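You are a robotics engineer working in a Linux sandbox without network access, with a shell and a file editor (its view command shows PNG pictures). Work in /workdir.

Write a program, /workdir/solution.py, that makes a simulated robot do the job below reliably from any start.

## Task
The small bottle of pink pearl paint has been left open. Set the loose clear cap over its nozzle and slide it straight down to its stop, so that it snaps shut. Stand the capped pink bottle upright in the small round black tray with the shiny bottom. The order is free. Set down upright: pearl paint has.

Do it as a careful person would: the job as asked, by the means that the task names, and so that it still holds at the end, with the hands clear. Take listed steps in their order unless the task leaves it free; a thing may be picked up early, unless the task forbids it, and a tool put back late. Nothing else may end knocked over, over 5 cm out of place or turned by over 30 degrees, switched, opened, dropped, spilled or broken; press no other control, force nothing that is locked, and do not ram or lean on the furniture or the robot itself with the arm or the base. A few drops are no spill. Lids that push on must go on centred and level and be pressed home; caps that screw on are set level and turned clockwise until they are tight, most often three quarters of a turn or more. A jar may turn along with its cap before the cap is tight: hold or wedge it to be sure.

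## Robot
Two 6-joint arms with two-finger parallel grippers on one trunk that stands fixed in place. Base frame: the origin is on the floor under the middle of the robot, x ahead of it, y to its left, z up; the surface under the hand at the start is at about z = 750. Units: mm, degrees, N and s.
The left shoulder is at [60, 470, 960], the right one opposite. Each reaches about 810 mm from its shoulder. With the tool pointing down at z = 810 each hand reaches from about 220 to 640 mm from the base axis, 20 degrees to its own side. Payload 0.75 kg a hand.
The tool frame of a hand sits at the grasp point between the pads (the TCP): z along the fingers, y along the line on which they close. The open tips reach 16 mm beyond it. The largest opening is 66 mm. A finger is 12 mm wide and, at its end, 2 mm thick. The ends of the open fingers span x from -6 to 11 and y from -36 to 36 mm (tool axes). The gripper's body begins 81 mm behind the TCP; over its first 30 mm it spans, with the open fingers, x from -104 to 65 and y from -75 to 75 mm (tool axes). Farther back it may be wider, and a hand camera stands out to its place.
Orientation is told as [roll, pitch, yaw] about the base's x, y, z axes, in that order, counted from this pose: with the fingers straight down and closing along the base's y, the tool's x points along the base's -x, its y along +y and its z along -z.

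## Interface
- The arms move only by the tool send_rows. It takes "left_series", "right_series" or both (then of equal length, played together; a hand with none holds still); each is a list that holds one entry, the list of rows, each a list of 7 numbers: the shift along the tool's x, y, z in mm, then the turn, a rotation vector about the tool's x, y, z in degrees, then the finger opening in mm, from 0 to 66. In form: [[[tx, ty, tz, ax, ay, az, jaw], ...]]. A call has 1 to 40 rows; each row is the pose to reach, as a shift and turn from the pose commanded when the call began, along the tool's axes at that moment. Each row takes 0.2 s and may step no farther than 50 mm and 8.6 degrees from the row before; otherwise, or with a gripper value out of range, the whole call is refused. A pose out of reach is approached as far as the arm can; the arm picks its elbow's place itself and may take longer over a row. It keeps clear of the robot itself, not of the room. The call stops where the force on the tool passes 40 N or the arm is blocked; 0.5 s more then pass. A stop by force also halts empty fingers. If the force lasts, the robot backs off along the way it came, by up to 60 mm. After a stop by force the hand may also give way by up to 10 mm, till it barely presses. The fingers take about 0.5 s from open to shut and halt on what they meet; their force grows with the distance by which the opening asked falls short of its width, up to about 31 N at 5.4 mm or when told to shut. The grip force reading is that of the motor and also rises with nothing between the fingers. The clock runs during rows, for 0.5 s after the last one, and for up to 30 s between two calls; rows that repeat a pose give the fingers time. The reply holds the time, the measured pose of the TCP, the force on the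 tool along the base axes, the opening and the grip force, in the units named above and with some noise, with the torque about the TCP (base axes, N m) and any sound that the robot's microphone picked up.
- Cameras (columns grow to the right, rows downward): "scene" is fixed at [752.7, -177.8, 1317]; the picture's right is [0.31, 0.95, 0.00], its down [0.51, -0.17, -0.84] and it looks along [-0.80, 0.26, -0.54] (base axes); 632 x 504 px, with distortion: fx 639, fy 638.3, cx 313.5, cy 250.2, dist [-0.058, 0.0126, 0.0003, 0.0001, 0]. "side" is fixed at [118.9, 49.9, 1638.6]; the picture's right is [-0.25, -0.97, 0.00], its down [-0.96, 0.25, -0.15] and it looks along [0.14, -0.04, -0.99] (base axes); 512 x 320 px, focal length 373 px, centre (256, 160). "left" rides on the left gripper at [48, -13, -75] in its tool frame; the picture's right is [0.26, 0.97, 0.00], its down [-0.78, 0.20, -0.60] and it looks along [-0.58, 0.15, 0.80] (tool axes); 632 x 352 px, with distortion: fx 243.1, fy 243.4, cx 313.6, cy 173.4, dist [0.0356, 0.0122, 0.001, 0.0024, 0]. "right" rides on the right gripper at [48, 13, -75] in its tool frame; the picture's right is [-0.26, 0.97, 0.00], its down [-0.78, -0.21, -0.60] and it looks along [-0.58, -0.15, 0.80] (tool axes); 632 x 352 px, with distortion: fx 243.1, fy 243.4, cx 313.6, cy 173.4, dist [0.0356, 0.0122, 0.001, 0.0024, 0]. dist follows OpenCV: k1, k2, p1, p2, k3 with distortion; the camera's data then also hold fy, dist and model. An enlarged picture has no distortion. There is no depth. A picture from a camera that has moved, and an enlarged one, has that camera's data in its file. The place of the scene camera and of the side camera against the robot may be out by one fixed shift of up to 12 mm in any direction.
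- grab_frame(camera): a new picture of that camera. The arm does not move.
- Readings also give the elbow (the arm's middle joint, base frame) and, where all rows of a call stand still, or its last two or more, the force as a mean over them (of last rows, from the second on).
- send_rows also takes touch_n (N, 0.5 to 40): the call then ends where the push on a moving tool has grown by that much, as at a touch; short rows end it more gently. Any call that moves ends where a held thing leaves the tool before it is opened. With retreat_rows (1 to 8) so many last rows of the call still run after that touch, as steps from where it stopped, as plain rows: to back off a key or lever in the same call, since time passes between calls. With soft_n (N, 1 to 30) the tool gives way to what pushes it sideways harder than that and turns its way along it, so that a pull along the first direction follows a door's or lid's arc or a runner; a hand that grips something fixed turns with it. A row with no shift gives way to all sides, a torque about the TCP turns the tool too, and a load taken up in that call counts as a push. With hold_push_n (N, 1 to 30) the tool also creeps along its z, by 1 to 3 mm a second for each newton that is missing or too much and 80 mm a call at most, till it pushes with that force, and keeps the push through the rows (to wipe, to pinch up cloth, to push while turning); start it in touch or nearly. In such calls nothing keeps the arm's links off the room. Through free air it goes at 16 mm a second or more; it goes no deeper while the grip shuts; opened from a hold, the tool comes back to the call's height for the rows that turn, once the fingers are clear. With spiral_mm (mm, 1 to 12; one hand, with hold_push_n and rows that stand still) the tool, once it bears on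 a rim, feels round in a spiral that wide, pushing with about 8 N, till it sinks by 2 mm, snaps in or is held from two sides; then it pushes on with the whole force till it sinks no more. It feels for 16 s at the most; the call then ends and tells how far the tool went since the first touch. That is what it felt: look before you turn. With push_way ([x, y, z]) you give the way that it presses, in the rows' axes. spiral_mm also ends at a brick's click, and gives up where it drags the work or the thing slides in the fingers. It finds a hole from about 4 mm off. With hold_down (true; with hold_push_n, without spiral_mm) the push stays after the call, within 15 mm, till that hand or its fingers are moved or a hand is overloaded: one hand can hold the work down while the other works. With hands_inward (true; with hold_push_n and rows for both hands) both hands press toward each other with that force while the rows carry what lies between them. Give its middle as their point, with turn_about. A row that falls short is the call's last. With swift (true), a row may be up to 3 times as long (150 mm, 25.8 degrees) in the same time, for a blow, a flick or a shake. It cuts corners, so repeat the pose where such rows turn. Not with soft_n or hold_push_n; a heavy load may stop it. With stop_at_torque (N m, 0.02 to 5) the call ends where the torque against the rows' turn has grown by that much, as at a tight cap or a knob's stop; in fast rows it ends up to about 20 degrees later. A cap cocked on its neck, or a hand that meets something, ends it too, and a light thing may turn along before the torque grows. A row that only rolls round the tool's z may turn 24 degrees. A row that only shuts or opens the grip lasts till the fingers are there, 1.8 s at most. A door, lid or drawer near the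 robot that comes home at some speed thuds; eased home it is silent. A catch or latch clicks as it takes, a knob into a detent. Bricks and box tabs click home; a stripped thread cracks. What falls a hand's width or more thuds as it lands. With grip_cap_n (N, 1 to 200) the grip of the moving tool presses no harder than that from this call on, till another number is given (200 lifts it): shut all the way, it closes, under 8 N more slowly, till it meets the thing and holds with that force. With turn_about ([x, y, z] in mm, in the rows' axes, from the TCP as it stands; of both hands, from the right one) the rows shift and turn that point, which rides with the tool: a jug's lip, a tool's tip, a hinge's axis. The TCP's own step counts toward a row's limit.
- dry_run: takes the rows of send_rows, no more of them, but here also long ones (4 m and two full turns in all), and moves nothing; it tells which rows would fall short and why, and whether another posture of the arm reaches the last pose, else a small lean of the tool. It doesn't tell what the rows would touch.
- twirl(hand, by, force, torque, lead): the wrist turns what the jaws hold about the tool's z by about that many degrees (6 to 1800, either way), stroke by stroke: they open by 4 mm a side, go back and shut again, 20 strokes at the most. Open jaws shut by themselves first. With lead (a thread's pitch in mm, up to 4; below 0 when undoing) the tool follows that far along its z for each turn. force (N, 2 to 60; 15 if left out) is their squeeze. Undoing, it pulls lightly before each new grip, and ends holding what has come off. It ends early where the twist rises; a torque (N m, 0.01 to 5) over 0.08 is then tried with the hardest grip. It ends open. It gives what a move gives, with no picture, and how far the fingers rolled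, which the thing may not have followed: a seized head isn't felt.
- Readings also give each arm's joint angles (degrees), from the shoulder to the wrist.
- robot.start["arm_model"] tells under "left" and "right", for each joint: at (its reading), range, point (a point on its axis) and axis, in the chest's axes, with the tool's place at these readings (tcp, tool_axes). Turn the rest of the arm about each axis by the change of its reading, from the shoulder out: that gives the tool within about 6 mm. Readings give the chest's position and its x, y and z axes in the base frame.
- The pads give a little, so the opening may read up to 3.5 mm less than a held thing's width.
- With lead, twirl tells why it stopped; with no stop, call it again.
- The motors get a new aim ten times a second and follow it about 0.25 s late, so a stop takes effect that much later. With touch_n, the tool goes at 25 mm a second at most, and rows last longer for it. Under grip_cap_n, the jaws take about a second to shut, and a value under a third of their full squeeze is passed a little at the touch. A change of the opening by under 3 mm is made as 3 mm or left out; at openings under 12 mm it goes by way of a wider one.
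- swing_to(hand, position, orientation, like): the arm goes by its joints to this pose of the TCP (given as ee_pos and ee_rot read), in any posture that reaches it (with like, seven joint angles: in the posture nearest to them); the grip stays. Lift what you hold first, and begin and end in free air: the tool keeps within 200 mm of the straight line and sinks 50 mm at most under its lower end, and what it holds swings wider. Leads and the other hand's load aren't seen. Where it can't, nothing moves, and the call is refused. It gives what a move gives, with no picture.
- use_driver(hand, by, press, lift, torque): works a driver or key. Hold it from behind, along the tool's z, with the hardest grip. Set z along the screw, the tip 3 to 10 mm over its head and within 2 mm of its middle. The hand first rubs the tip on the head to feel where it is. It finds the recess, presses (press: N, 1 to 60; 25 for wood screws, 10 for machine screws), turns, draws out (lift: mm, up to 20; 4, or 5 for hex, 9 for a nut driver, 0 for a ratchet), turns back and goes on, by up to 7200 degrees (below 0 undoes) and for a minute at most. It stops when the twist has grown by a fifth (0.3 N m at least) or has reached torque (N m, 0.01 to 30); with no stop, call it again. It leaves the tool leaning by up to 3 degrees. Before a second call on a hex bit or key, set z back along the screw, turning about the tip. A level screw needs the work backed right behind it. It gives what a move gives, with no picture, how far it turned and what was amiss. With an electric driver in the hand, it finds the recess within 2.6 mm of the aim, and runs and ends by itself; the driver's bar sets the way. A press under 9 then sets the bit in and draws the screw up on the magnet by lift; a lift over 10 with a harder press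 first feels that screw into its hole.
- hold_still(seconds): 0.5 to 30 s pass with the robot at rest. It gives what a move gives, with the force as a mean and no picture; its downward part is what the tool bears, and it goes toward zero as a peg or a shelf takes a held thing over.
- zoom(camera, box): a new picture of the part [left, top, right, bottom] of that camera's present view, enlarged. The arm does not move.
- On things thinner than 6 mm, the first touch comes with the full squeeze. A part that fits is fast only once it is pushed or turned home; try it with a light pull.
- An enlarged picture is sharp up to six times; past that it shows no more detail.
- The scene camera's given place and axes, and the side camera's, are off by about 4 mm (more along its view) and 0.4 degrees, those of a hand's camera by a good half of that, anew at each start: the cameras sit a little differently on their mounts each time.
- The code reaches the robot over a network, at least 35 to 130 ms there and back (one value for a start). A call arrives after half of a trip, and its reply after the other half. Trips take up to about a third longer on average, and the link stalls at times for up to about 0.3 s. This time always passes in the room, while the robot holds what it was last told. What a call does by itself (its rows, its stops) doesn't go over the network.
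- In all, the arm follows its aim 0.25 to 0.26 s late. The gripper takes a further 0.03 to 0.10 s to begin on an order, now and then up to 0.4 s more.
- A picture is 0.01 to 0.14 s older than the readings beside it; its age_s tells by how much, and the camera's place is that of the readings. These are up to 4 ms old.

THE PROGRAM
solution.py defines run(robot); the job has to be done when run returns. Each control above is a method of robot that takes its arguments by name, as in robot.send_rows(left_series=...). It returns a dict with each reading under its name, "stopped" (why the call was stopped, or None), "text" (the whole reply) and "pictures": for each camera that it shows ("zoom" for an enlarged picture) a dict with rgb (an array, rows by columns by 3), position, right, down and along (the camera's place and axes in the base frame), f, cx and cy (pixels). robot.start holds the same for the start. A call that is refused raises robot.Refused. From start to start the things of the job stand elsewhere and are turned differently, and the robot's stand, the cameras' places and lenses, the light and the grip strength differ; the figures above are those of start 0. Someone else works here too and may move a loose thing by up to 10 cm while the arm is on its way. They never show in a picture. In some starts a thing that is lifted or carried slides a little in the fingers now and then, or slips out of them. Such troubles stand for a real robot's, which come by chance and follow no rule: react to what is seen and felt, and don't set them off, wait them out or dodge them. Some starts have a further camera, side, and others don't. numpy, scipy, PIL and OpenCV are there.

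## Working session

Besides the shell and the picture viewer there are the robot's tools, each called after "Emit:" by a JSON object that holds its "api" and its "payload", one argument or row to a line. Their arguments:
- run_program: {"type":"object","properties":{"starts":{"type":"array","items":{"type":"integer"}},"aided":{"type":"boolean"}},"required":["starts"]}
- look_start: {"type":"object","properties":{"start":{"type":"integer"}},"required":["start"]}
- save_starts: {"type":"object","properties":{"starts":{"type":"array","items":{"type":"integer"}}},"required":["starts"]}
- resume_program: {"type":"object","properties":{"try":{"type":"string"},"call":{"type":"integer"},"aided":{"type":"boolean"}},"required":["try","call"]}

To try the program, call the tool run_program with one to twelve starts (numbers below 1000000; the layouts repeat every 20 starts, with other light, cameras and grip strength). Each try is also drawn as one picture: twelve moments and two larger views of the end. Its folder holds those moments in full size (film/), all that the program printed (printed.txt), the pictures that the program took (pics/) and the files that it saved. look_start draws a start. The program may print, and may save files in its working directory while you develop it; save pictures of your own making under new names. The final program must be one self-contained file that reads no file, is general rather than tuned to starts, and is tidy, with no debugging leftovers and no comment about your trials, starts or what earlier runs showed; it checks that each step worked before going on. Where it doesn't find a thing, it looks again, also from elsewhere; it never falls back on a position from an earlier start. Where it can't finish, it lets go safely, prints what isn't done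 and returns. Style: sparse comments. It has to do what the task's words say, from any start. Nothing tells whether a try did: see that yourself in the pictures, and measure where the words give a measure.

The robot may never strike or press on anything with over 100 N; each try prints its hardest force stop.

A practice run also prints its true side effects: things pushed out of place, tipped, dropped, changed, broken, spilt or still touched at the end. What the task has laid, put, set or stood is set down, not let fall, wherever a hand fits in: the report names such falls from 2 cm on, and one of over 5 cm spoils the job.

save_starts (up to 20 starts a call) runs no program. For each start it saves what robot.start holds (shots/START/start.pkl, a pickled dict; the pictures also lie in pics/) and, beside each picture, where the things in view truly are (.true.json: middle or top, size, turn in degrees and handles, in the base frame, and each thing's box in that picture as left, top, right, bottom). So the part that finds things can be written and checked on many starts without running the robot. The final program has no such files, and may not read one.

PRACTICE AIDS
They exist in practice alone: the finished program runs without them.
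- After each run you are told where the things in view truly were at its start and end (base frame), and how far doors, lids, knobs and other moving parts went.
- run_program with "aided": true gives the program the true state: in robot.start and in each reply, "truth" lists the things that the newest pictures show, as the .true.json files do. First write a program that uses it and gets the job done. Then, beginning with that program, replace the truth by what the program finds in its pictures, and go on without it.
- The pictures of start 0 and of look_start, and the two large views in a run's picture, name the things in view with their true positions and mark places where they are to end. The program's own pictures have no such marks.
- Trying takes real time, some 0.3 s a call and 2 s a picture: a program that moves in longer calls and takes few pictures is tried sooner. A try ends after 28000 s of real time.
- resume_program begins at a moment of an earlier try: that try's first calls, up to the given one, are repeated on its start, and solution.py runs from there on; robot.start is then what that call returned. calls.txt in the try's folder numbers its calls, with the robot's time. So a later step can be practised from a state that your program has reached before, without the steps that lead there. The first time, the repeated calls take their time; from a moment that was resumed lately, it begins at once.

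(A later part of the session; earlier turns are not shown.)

View /workdir/pics/scenes0.png

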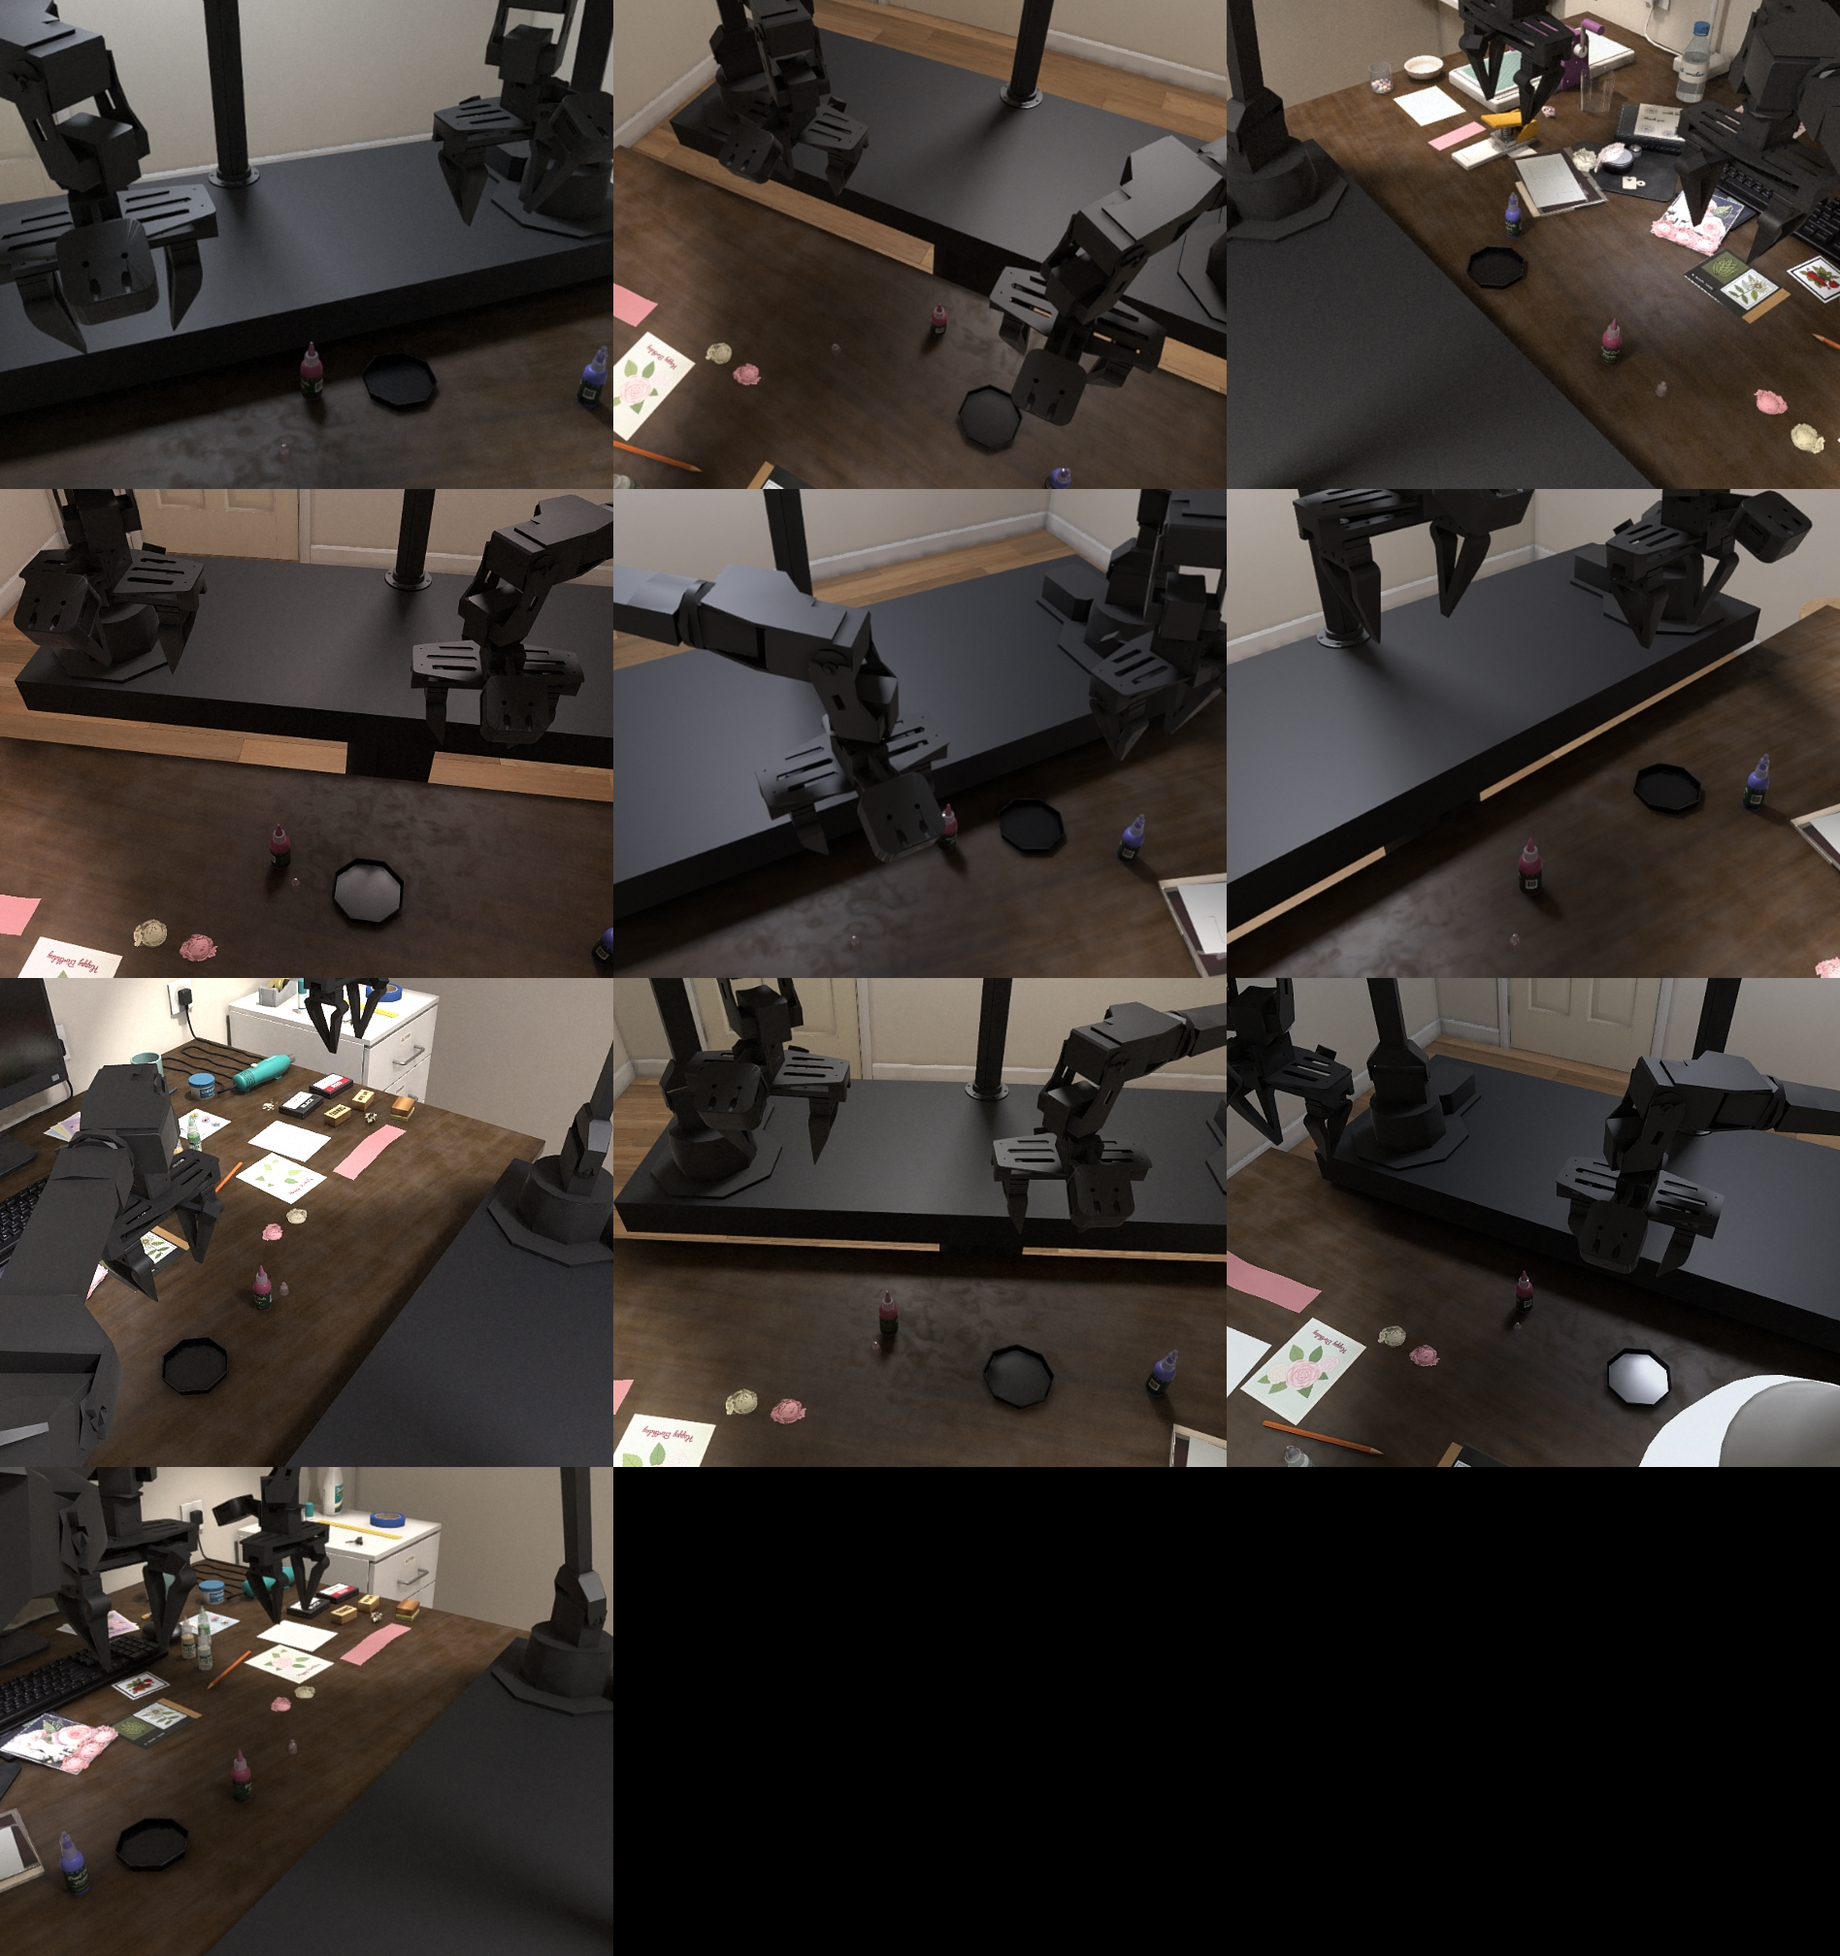

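View /workdir/pics/scenes1.png

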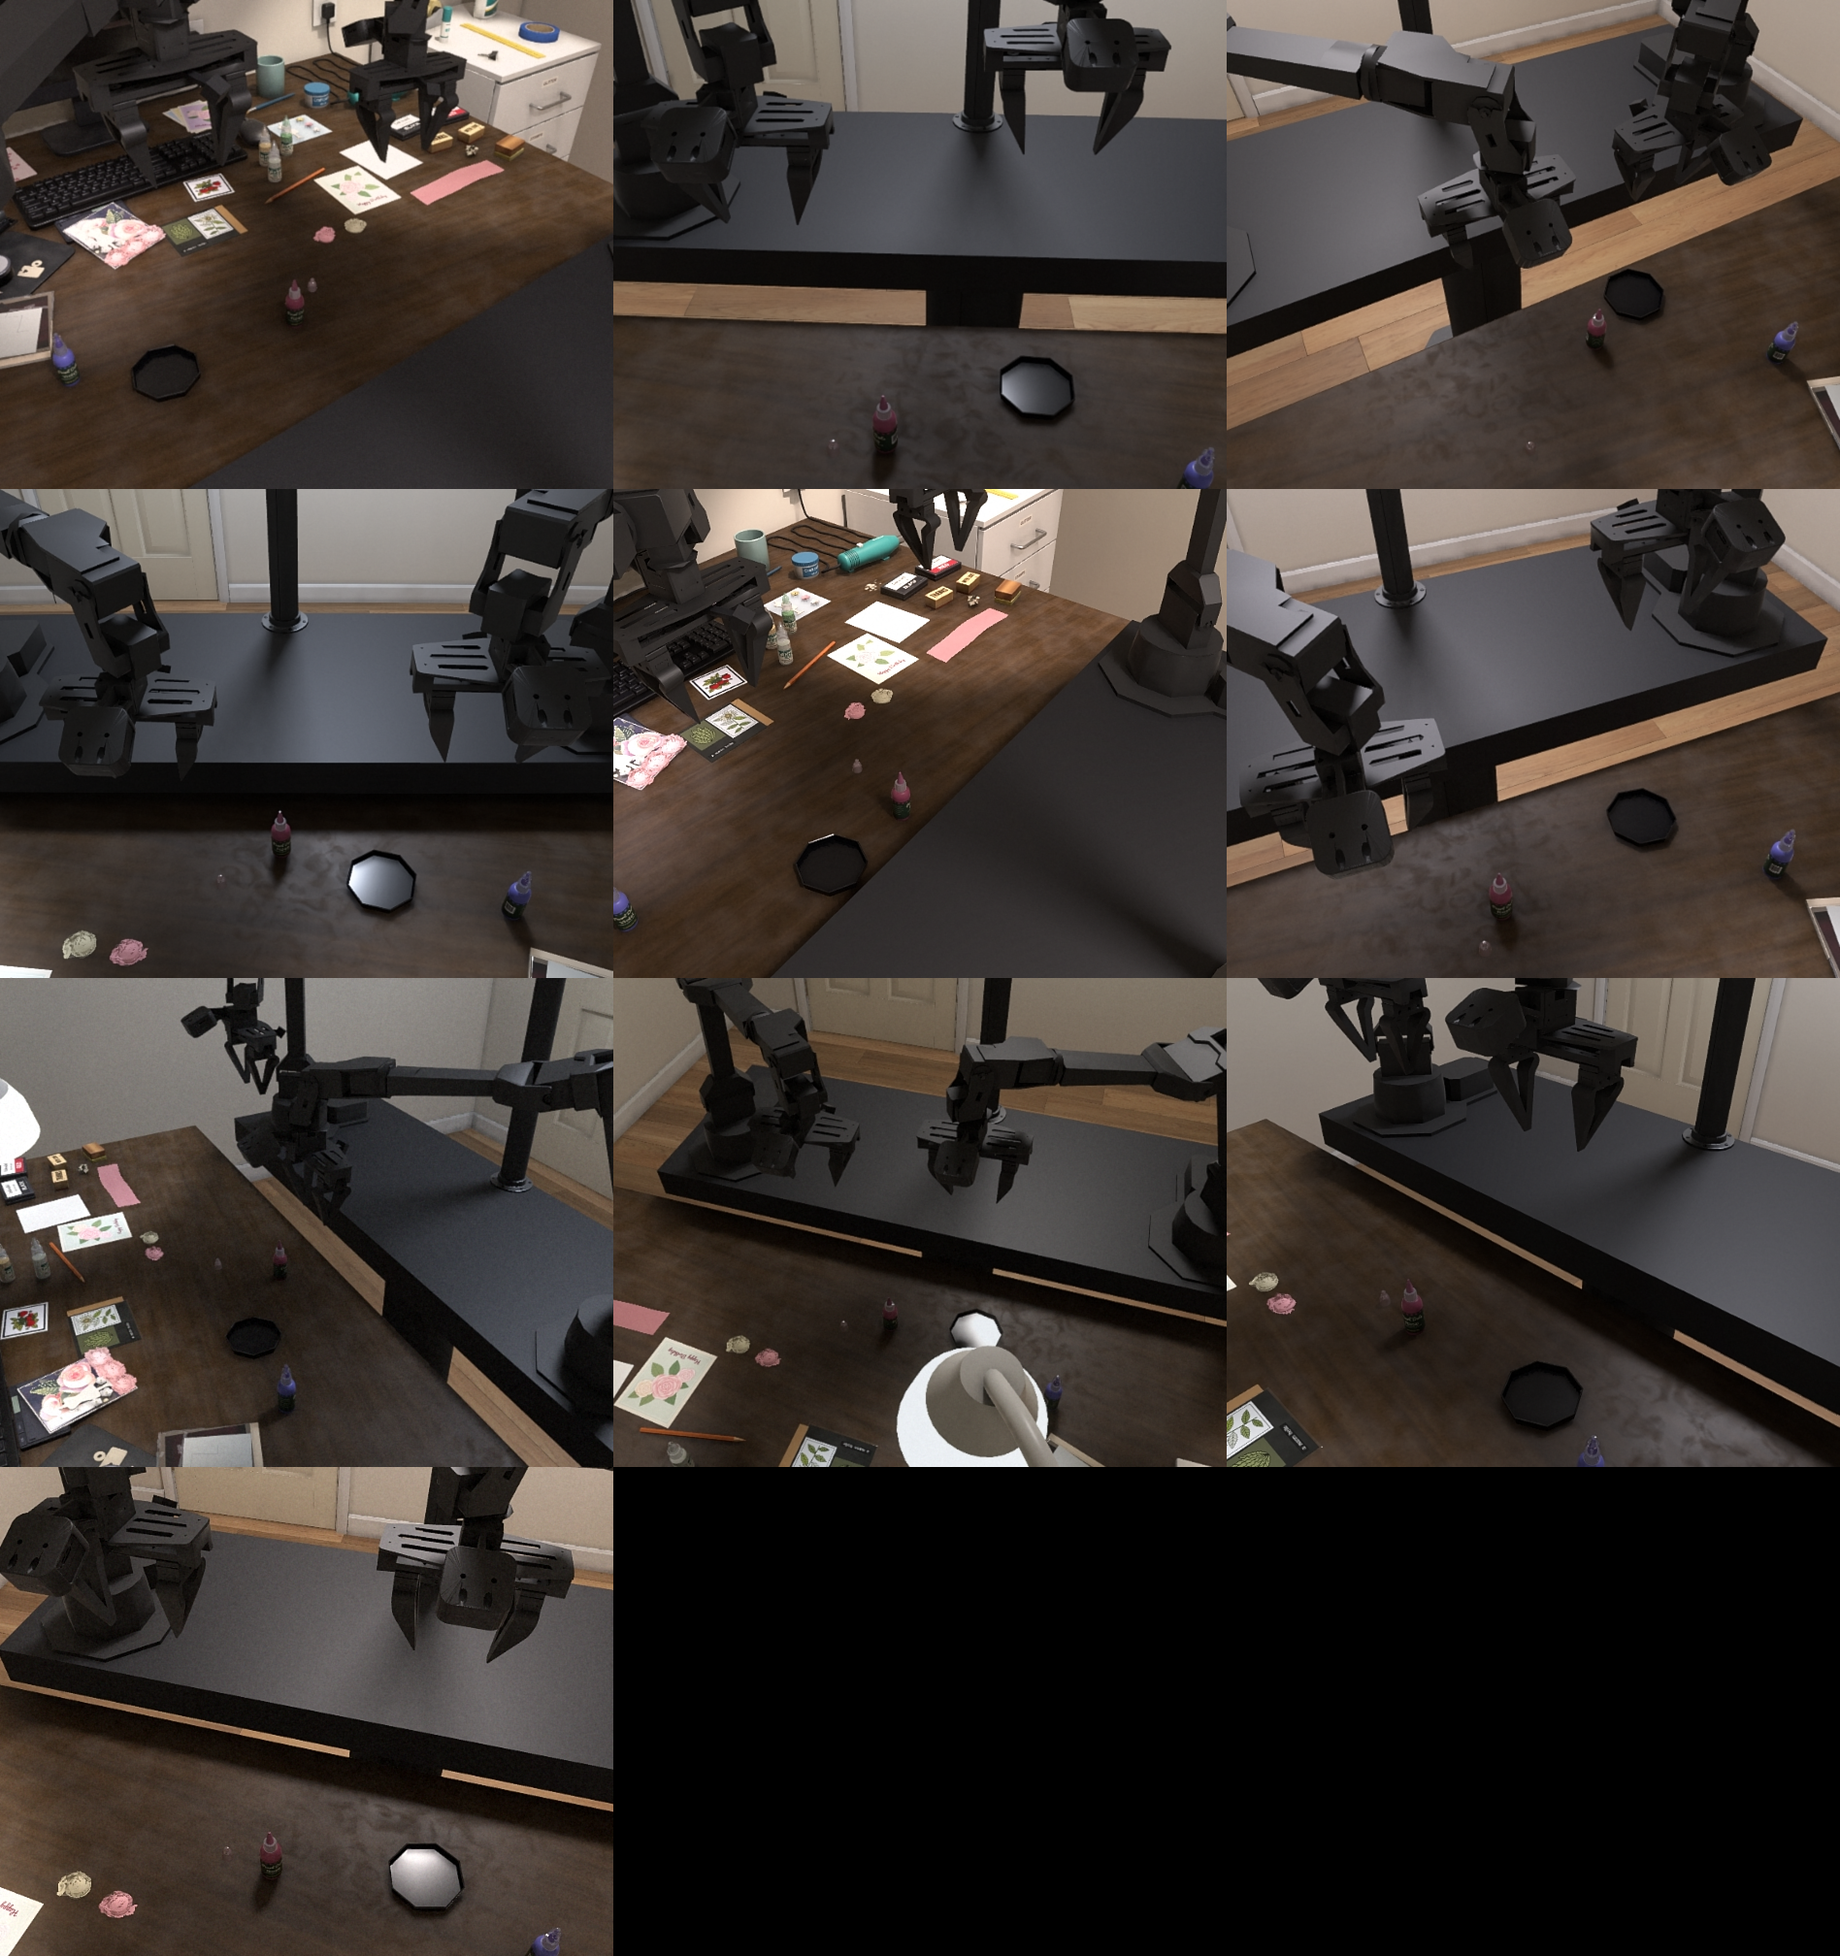

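```bash
mkdir -p /workdir/dev && cd /workdir && cat > dev/base.py <<'E'
import pickle
import numpy as np
import cv2
from scipy.spatial.transform import Rotation as Rot

DOWN = np.diag([-1.0, 1.0, -1.0])

def rpy_to_R(rpy):
    return Rot.from_euler('xyz', rpy, degrees=True).as_matrix() @ DOWN

def R_to_rpy(R):
    return Rot.from_matrix(R @ DOWN).as_euler('xyz', degrees=True)

def project(pic, P):
    P = np.asarray(P, float)
    d = P - np.asarray(pic['position'])
    z = d @ np.asarray(pic['along'])
    x = d @ np.asarray(pic['right']) / z
    y = d @ np.asarray(pic['down']) / z
    if pic.get('dist') is not None:
        k1, k2, p1, p2, k3 = pic['dist']
        r2 = x * x + y * y
        g = 1 + r2 * (k1 + r2 * (k2 + r2 * k3))
        x, y = x * g + 2 * p1 * x * y + p2 * (r2 + 2 * x * x), y * g + p1 * (r2 + 2 * y * y) + 2 * p2 * x * y
    return np.stack([pic['cx'] + pic['f'] * x, pic['cy'] + pic.get('fy', pic['f']) * y], -1)

class Rig:
    def __init__(self, robot):
        self.robot = robot
        self.last = robot.start
        self.cmd = {h: self.pose(h) for h in ('left', 'right')}
        self.jaw = {h: robot.start[h + '_opening'] for h in ('left', 'right')}
        self.log = []
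        self.views = dict(robot.start['pictures'])
        self.truth = robot.start.get('truth')
    def pose(self, h):
        return np.array(self.last[h + '_ee_pos'], float), rpy_to_R(self.last[h + '_ee_rot'])
    def call(self, name, tag='', **kw):
        r = getattr(self.robot, name)(**kw)
        if 'left_ee_pos' in r:
            self.last = r
        if r.get('truth'):
            self.truth = r['truth']
        self.log.append((name, tag, kw, r, {h: (self.cmd[h][0].copy(), self.cmd[h][1].copy()) for h in self.cmd}))
        return r
    def move(self, h, p=None, R=None, jaw=None, step=30, astep=7, hold=0, **kw):
        p0, R0 = self.cmd[h]
        p = p0 if p is None else np.array(p, float)
        R = R0 if R is None else R
        jaw = self.jaw[h] if jaw is None else jaw
        d = R0.T @ (p - p0)
        rv = Rot.from_matrix(R0.T @ R).as_rotvec(degrees=True)
        n = int(max(1, np.ceil(np.linalg.norm(d) / step), np.ceil(np.linalg.norm(rv) / astep)))
        rows = [[*(d * k / n), *(rv * k / n), jaw] for k in range(1, n + 1)]
        rows += [rows[-1]] * hold
        rows = [[float(v) for v in r] for r in rows]
        self.cmd[h] = (p, R)
        self.jaw[h] = jaw
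        r = self.call('send_rows', **{h + '_series': [rows]}, **kw)
        print(h, 'cmd', np.round(p, 1), np.round(R_to_rpy(R), 1), 'got', r[h + '_ee_pos'], r[h + '_ee_rot'], 'F', r[h + '_wrist_force'], 'jaw', r[h + '_opening'], r[h + '_finger_force'], r['stopped'], list(r.get('pictures', {})))
        return r
    def frame(self, cam, tag=''):
        p = self.call('grab_frame', tag, camera=cam)['pictures'][cam]
        self.views[cam] = p
        return p
    def zoom(self, cam, c, w, h=None, tag=''):
        h = h or w
        H, W = self.views[cam]['rgb'].shape[:2]
        x0 = int(np.clip(c[0] - w / 2, 0, W - w)); y0 = int(np.clip(c[1] - h / 2, 0, H - h))
        return self.call('zoom', tag, camera=cam, box=[x0, y0, x0 + int(w), y0 + int(h)])['pictures']['zoom']
    def save(self):
        pickle.dump((self.robot.start, self.log), open('log.pkl', 'wb'))

def things(truth):
    out = {}
    ts = truth['things'] if isinstance(truth, dict) else truth
    bs = sorted([t for t in ts if t['name'] == 'pearl paint bottle'], key=lambda t: t['centre'][1])
    cs = sorted([t for t in ts if t['name'] == 'pearl paint cap'], key=lambda t: t['centre'][1])
    out['bottle'] = np.array(bs[0]['centre']); out['cap'] = np.array(cs[0]['centre'])
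    if len(bs) > 1: out['blue'] = np.array(bs[-1]['centre'])
    out['tray'] = np.array([t for t in ts if t['name'] == 'paint tray' and 'centre' in t][0]['centre'])
    return out
E
cat > dev/ex1.py <<'E'
def run(robot):
    g = Rig(robot)
    print(type(robot.start['truth']), str(robot.start['truth'])[:300])
    T = things(robot.start['truth'])
    sc = g.views['scene']
    z = g.zoom('scene', project(sc, T['cap']), 60, 48)
    print({k: (v.shape if k == 'rgb' else v) for k, v in z.items()})
    print(g.log[-1][3]['text'], list(g.log[-1][3]))
    z = g.zoom('scene', project(sc, T['bottle']), 100, 80)
    z = g.zoom('scene', project(sc, T['blue']), 80, 80)
    print({k: (v.shape if k == 'rgb' else v) for k, v in z.items()})
    c = T['cap']
    g.move('right', [c[0] - 20, c[1], 900], DOWN)
    print(g.last['text'], list(g.last))
    p = g.frame('right')
    g.move('right', [c[0] - 20, c[1], 820], DOWN)
    p = g.frame('right')
    z = g.zoom('right', project(p, c), 105, 60)
    print({k: (v.shape if k == 'rgb' else v) for k, v in z.items()})
    g.move('right', [c[0] - 50, c[1], 800], DOWN)
    p = g.frame('right')
    z = g.zoom('right', project(p, c), 105, 105)
    g.move('right', [c[0] - 50, c[1], 900], DOWN, jaw=14)
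    p = g.frame('right')
    b = T['bottle']
    g.move('right', [b[0], b[1], 900], DOWN, jaw=0)
    p = g.frame('right')
    g.move('right', [b[0], b[1], 870], DOWN, jaw=20)
    p = g.frame('right')
    z = g.zoom('right', project(p, b + [0, 0, 20]), 140, 140)
    g.frame('scene')
    g.save()
E
cat dev/base.py dev/ex1.py > solution.py
```

```text
(no output)
```

Emit:
{"api": "run_program", "payload": {
  "starts": [1],
  "aided": true
}}

```text
start 1: the program crashed; ended at 0 s after 4 calls; force stops 0; side effects: none; picture: runs/002_start1/film.png
truly, at the start (base frame, mm): pearl paint bottle middle [315.0, 58.0, 791.0], turned -3.0 degrees; paint tray top [411.0, 186.0, 752.0], turned -91.0 degrees; pearl paint cap middle [460.0, 300.0, 826.0], turned -90.0 degrees; pearl paint bottle middle [460.0, 300.0, 791.0], turned -90.0 degrees; paint tray middle [411.0, 186.0, 756.0], turned -91.0 degrees; pearl paint cap middle [420.0, -70.0, 760.0], turned -90.0 degrees; paper pad middle [564.0, 346.0, 752.0], turned -110.0 degrees; chiffon rosette middle [516.0, -170.0, 755.0]; card kit pack middle [612.0, 371.0, 756.0], turned -110.0 degrees; chiffon rosette middle [508.0, -231.0, 755.0]; left trim rosette middle [661.0, 149.0, 760.0]; middle trim rosette middle [671.0, 113.0, 761.0]; cream rosette middle [686.0, 373.0, 767.0]; chipboard tag middle [710.0, 276.0, 756.0], turned -90.0 degrees; blush rosette middle [722.0, 340.0, 786.0]; right trim rosette middle [683.0, 75.0, 762.0]
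truly, at the end (base frame, mm): pearl paint bottle middle [315.0, 58.0, 791.0], turned -3.0 degrees; paint tray top [411.0, 186.0, 752.0], turned -91.0 degrees; pearl paint cap middle [460.0, 300.0, 826.0], turned -90.0 degrees; pearl paint bottle middle [460.0, 300.0, 791.0], turned -90.0 degrees; paint tray middle [411.0, 186.0, 756.0], turned -91.0 degrees; pearl paint cap middle [420.0, -70.0, 760.0], turned -90.0 degrees; paper pad middle [564.0, 346.0, 752.0], turned -110.0 degrees; chiffon rosette middle [516.0, -170.0, 755.0]; card kit pack middle [612.0, 371.0, 756.0], turned -110.0 degrees; chiffon rosette middle [508.0, -231.0, 755.0]; left trim rosette middle [661.0, 149.0, 760.0]; middle trim rosette middle [671.0, 113.0, 761.0]; cream rosette middle [686.0, 373.0, 767.0]; chipboard tag middle [710.0, 276.0, 756.0], turned -90.0 degrees; blush rosette middle [722.0, 340.0, 786.0]; right trim rosette middle [683.0, 75.0, 762.0]
<class 'list'> [{'name': 'pearl paint bottle', 'centre': [315.0, 58.0, 791.0], 'size': [25.0, 25.0, 82.0], 'yaw': -3.0, 'tilt': 0, 'foot_top_z': [750.0, 832.0]}, {'name': 'paint tray', 'top': [411.0, 186.0, 752.0], 'size': [68.0, 68.0], 'yaw': -91.0}, {'name': 'pearl paint cap', 'centre': [460.0, 300.0, 826.0], 's
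{'position': array([ 677.9,  210.1, 1503.6]), 'right': array([-0.4529,  0.8916,  0.    ]), 'down': array([ 0.7144,  0.3629, -0.5983]), 'along': array([-0.5334, -0.271 , -0.8013]), 'f': 5550.8, 'cx': 1237.9, 'cy': -829.4, 'age_s': 0.024, 'rgb': (504, 632, 3)}
10.37 times; it has an f, cx and cy of its own ['stopped', 'text', '10.37 times; it has an f, cx and cy of its own', 'truth', 'pictures']
{'position': array([ 677.9,  210.1, 1503.6]), 'right': array([-0.4529,  0.8916,  0.    ]), 'down': array([ 0.7144,  0.3629, -0.5983]), 'along': array([-0.5334, -0.271 , -0.8013]), 'f': 3234.3, 'cx': -551.3, 'cy': -1058.9, 'age_s': 0.047, 'rgb': (504, 632, 3)}
Traceback (most recent call last):
  File "solution.py", line 95, in run
    g.move('right', [c[0] - 20, c[1], 900], DOWN)
    ~~~~~~^^^^^^^^^^^^^^^^^^^^^^^^^^^^^^^^^^^^^^^
  File "solution.py", line 59, in move
    r = self.call('send_rows', **{h + '_series': [rows]}, **kw)
  File "solution.py", line 39, in call
    r = getattr(self.robot, name)(**kw)
Refused: 66.1 is not a number from 0 to 66
```

```bash
cd /workdir && sed -i "s/self.jaw = {h: robot.start\[h + '_opening'\] for/self.jaw = {h: min(66.0, robot.start[h + '_opening']) for/" dev/base.py && cat dev/base.py dev/ex1.py > solution.py; ls -R runs/002_start1 | head -40
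```

```text
runs/002_start1:
calls.txt
film
film.png
pics
printed.txt
solution.py

runs/002_start1/film:
00_0s.png
01_0s.png
02_0s.png
03_0s.png
04_0s.png
05_0s.png
06_0s.png
07_0s.png
08_0s.png
09_0s.png
10_0s.png
11_0s.png

runs/002_start1/pics:
000_left.json
000_left.png
000_right.json
000_right.png
000_scene.json
000_scene.png
000_side.json
000_side.png
001_zoom.json
001_zoom.png
002_zoom.json
002_zoom.png
003_zoom.json
003_zoom.png
```

Emit:
{"api": "run_program", "payload": {
  "starts": [1],
  "aided": true
}}

```text
start 1: the program ran to its end; ended at 10 s after 19 calls; force stops 1, the hardest at 40 N; side effects: none; picture: runs/003_start1/film.png
truly, at the start (base frame, mm): pearl paint bottle middle [315.0, 58.0, 791.0], turned -3.0 degrees; paint tray top [411.0, 186.0, 752.0], turned -91.0 degrees; pearl paint cap middle [460.0, 300.0, 826.0], turned -90.0 degrees; pearl paint bottle middle [460.0, 300.0, 791.0], turned -90.0 degrees; paint tray middle [411.0, 186.0, 756.0], turned -91.0 degrees; pearl paint cap middle [420.0, -70.0, 760.0], turned -90.0 degrees; paper pad middle [564.0, 346.0, 752.0], turned -110.0 degrees; chiffon rosette middle [516.0, -170.0, 755.0]; card kit pack middle [612.0, 371.0, 756.0], turned -110.0 degrees; chiffon rosette middle [508.0, -231.0, 755.0]; left trim rosette middle [661.0, 149.0, 760.0]; middle trim rosette middle [671.0, 113.0, 761.0]; cream rosette middle [686.0, 373.0, 767.0]; chipboard tag middle [710.0, 276.0, 756.0], turned -90.0 degrees; blush rosette middle [722.0, 340.0, 786.0]; right trim rosette middle [683.0, 75.0, 762.0]
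truly, at the end (base frame, mm): pearl paint bottle middle [315.0, 58.0, 791.0], turned -3.0 degrees; paint tray top [411.0, 186.0, 752.0], turned -91.0 degrees; paint tray middle [411.0, 186.0, 756.0], turned -91.0 degrees; pearl paint cap middle [420.0, -70.0, 760.0], turned -90.0 degrees; pearl paint cap middle [460.0, 300.0, 826.0], turned -90.0 degrees; pearl paint bottle middle [460.0, 300.0, 791.0], turned -90.0 degrees; paper pad middle [564.0, 346.0, 752.0], turned -110.0 degrees; chiffon rosette middle [516.0, -170.0, 755.0]; card kit pack middle [612.0, 371.0, 756.0], turned -110.0 degrees; left trim rosette middle [661.0, 149.0, 760.0]; chiffon rosette middle [508.0, -231.0, 755.0]; sunflower card middle [658.0, 1.0, 751.0], turned -92.0 degrees; sealed kraft envelope middle [659.0, -11.0, 750.0], turned -92.0 degrees; middle trim rosette middle [671.0, 113.0, 761.0]; right trim rosette middle [683.0, 75.0, 762.0]; cream rosette middle [686.0, 373.0, 767.0]
 array([-0.4529,  0.8916,  0.    ]), 'down': array([ 0.7144,  0.3629, -0.5983]), 'along': array([-0.5334, -0.271 , -0.8013]), 'f': 3234.3, 'cx': -551.3, 'cy': -1058.9, 'age_s': 0.037, 'rgb': (504, 632, 3)}
right cmd [400. -70. 900.] [0. 0. 0.] got [397.5, -70.6, 904.0] [-0.4, 0.2, 0.0] F [-14.5, -15.5, -1.4] jaw 66.1 0.1 None []
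t: 2.1
left_ee_pos: [417.5, 233.8, 1009.7]
left_ee_rot: [0.4, 0.5, -0.1]
left_wrist_force: [-2.6, 2.5, -1.3]
left_ft_torque: [0.01, -0.11, -0.01]
left_opening: 66.1
left_finger_force: 0.0
left_joint angles: [33.5, 14.3, 0.0, 80.8, 0.0, 85.6, 33.4]
left_elbow: [170.0, 396.9, 1236.0]
right_ee_pos: [397.5, -70.6, 904.0]
right_ee_rot: [-0.4, 0.2, 0.0]
right_wrist_force: [-14.5, -15.5, -1.4]
right_ft_torque: [-0.23, 0.26, -0.04]
right_opening: 66.1
right_finger_force: 0.1
right_joint angles: [49.8, 37.5, 0.0, 63.6, -0.1, 79.3, 49.8]
right_elbow: [207.9, -294.0, 1162.1]
right joints allow a turn about the tool's z of: [120.0, -220.0]
chest position: [-0.1, 0.0, 960.1]
chest axes: [[1.0, 0.0, 0.0], [0.0, 1.0, 0.0], [0.0, 0.0, 1.0]] ['stopped', 'text', 't', 'left_ee_pos', 'left_ee_rot', 'left_wrist_force', 'left_ft_torque', 'left_opening', 'left_finger_force', 'left_joint angles', 'left_elbow', 'right_ee_pos', 'right_ee_rot', 'right_wrist_force', 'right_ft_torque', 'right_opening', 'right_finger_force', 'right_joint angles', 'right_elbow', "right joints allow a turn about the tool's z of", 'chest position', 'chest axes', 'truth', 'pictures']
right cmd [400. -70. 820.] [0. 0. 0.] got [402.2, -67.6, 829.1] [0.6, -0.6, 0.1] F [2.7, 5.5, 5.0] jaw 66.1 0.0 None []
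{'position': array([353.2, -55.8, 903. ]), 'right': array([0.2535, 0.9672, 0.0142]), 'down': array([ 0.7697, -0.2106,  0.6026]), 'along': array([ 0.5858, -0.1419, -0.7979]), 'f': 1427.9, 'cx': 305.4, 'cy': 470.2, 'age_s': 0.023, 'rgb': (351, 632, 3)}
right cmd [370. -70. 800.] [0. 0. 0.] got [371.4, -71.4, 793.7] [-0.5, 0.3, 0.0] F [11.1, 13.4, -1.7] jaw 66.1 0.1 None []
right cmd [370. -70. 900.] [0. 0. 0.] got [367.7, -74.5, 883.1] [-1.4, 1.0, 0.0] F [-1.0, -2.6, -8.3] jaw 14.4 0.1 None []
right cmd [315.  58. 900.] [0. 0. 0.] got [317.7, 57.6, 903.6] [0.1, -0.1, 0.0] F [-11.1, -24.2, -3.0] jaw 0.0 14.4 None []
right cmd [315.  58. 870.] [0. 0. 0.] got [315.2, 55.2, 849.9] [-1.9, 0.8, 0.1] F [9.0, 18.9, 3.4] jaw 20.0 0.0 stopped in row 1 (right hand): the force on the tool passed its limit at 40 N (the readings are from after the stop); the commanded pose is now the measured one []
```

```bash
cd /workdir && cat runs/003_start1/calls.txt; ls runs/003_start1 runs/003_start1/pics; cat > dev/montage.py <<'E'
import sys, numpy as np
from PIL import Image, ImageDraw
def montage(files, out, cols=3, gamma=0.6, scale=1.0):
    ims=[Image.open(f).convert('RGB') if isinstance(f,str) else Image.fromarray(f) for f in files]
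    if scale!=1: ims=[i.resize((int(i.width*scale),int(i.height*scale)),Image.LANCZOS) for i in ims]
    w=max(i.width for i in ims)
    rows=[ims[k:k+cols] for k in range(0,len(ims),cols)]
    H=sum(max(i.height for i in r) for r in rows)
    W=Image.new('RGB',(w*min(cols,len(ims)),H)); y=0; n=0
    for r in rows:
        for k,i in enumerate(r):
            a=(255*(np.asarray(i)/255.)**gamma).astype('uint8'); im=Image.fromarray(a)
            if isinstance(files[n],str): ImageDraw.Draw(im).text((3,3),'/'.join(files[n].split('/')[-3:]).replace('/pics',''),fill=(255,255,0))
            W.paste(im,(k*w,y)); n+=1
        y+=max(i.height for i in r)
    W.save(out)
if __name__=='__main__':
    a=sys.argv[1:]
    montage(a[3:],a[0],int(a[1]),float(a[2]))
E
python3 dev/montage.py pics/m.png 3 0.6 $(ls runs/003_start1/pics/*.png | grep -v 000_)
```

```text
1 0.1 s zoom
2 0.2 s zoom
3 0.3 s zoom
4 2.1 s send_rows
5 2.1 s grab_frame
6 3.3 s send_rows
7 3.4 s grab_frame
8 3.5 s zoom
9 4.5 s send_rows
10 4.6 s grab_frame
11 4.7 s zoom
12 6.2 s send_rows
13 6.2 s grab_frame
14 8.0 s send_rows
15 8.1 s grab_frame
16 9.4 s send_rows
17 9.4 s grab_frame
18 9.5 s zoom
19 9.6 s grab_frame
runs/003_start1:
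calls.txt
film
film.png
log.pkl
pics
printed.txt
solution.py

runs/003_start1/pics:
000_left.json
000_left.png
000_right.json
000_right.png
000_scene.json
000_scene.png
000_side.json
000_side.png
001_zoom.json
001_zoom.png
002_zoom.json
002_zoom.png
003_zoom.json
003_zoom.png
005_right.json
005_right.png
007_right.json
007_right.png
008_zoom.json
008_zoom.png
010_right.json
010_right.png
011_zoom.json
011_zoom.png
014_right.json
014_right.png
016_right.json
016_right.png
018_right.json
018_right.png
019_zoom.json
019_zoom.png
020_scene.json
020_scene.png
```

View /workdir/pics/m.png

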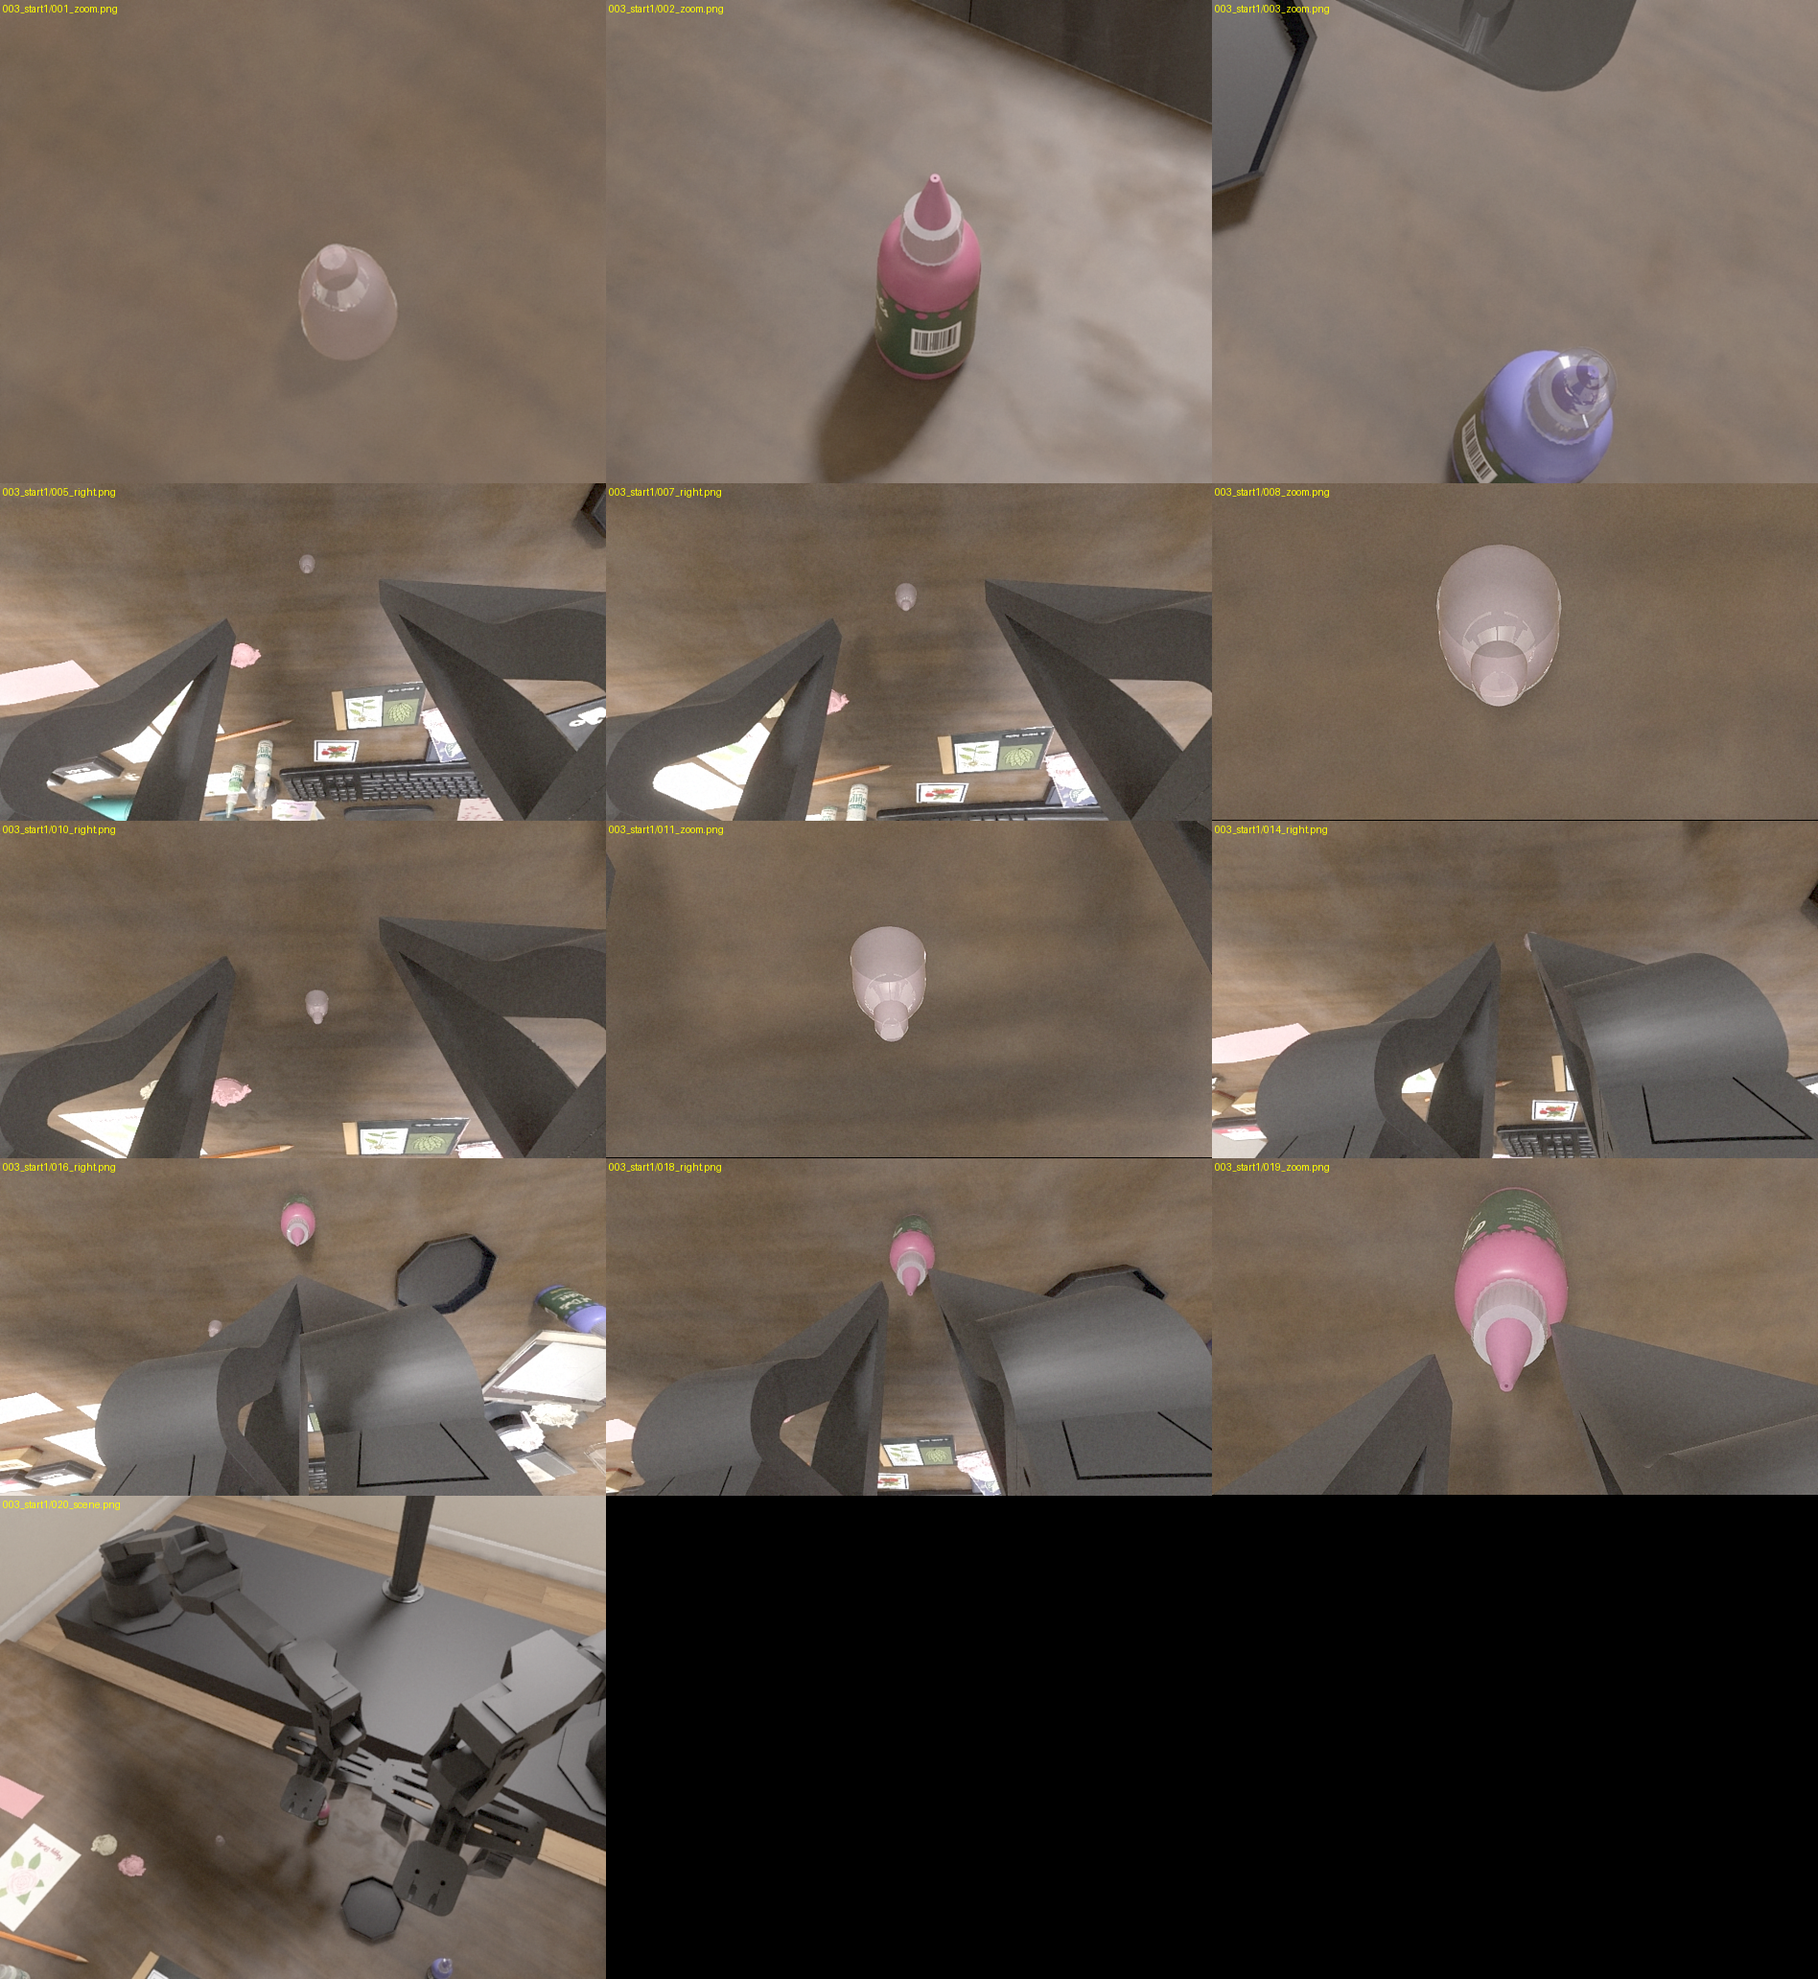

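```bash
cd /workdir && cat > dev/ex2.py <<'E'
def run(robot):
    g = Rig(robot)
    g.move('left', [330, 330, 1000], DOWN, step=15)
    P = np.array([350, -50, 900.])
    g.move('right', P, DOWN, step=15)
    for k in range(3):
        g.move('right', P, hold=3)
    for ax in range(3):
        e = np.eye(3)[ax]
        for s in list(range(2, 17, 2)) + list(range(14, -17, -2)) + list(range(-14, 1, 2)):
            g.move('right', P + e * s)
    for ax in range(3):
        e = np.eye(3)[ax]
        for s in [2, 4, 6, 4, 2, 0, -2, -4, -6, -4, -2, 0]:
            g.move('right', P, Rot.from_rotvec(e * s, degrees=True).as_matrix() @ DOWN)
    for step in (3, 10, 25):
        for d in ([0, 0, 50], [0, 0, 0], [50, 0, 0], [0, 0, 0], [0, 50, 0], [0, 0, 0]):
            g.move('right', P + d, step=step)
            g.move('right', P + d, hold=3)
    g.save()
E
cat dev/base.py dev/ex2.py > solution.py
```

```text
(no output)
```

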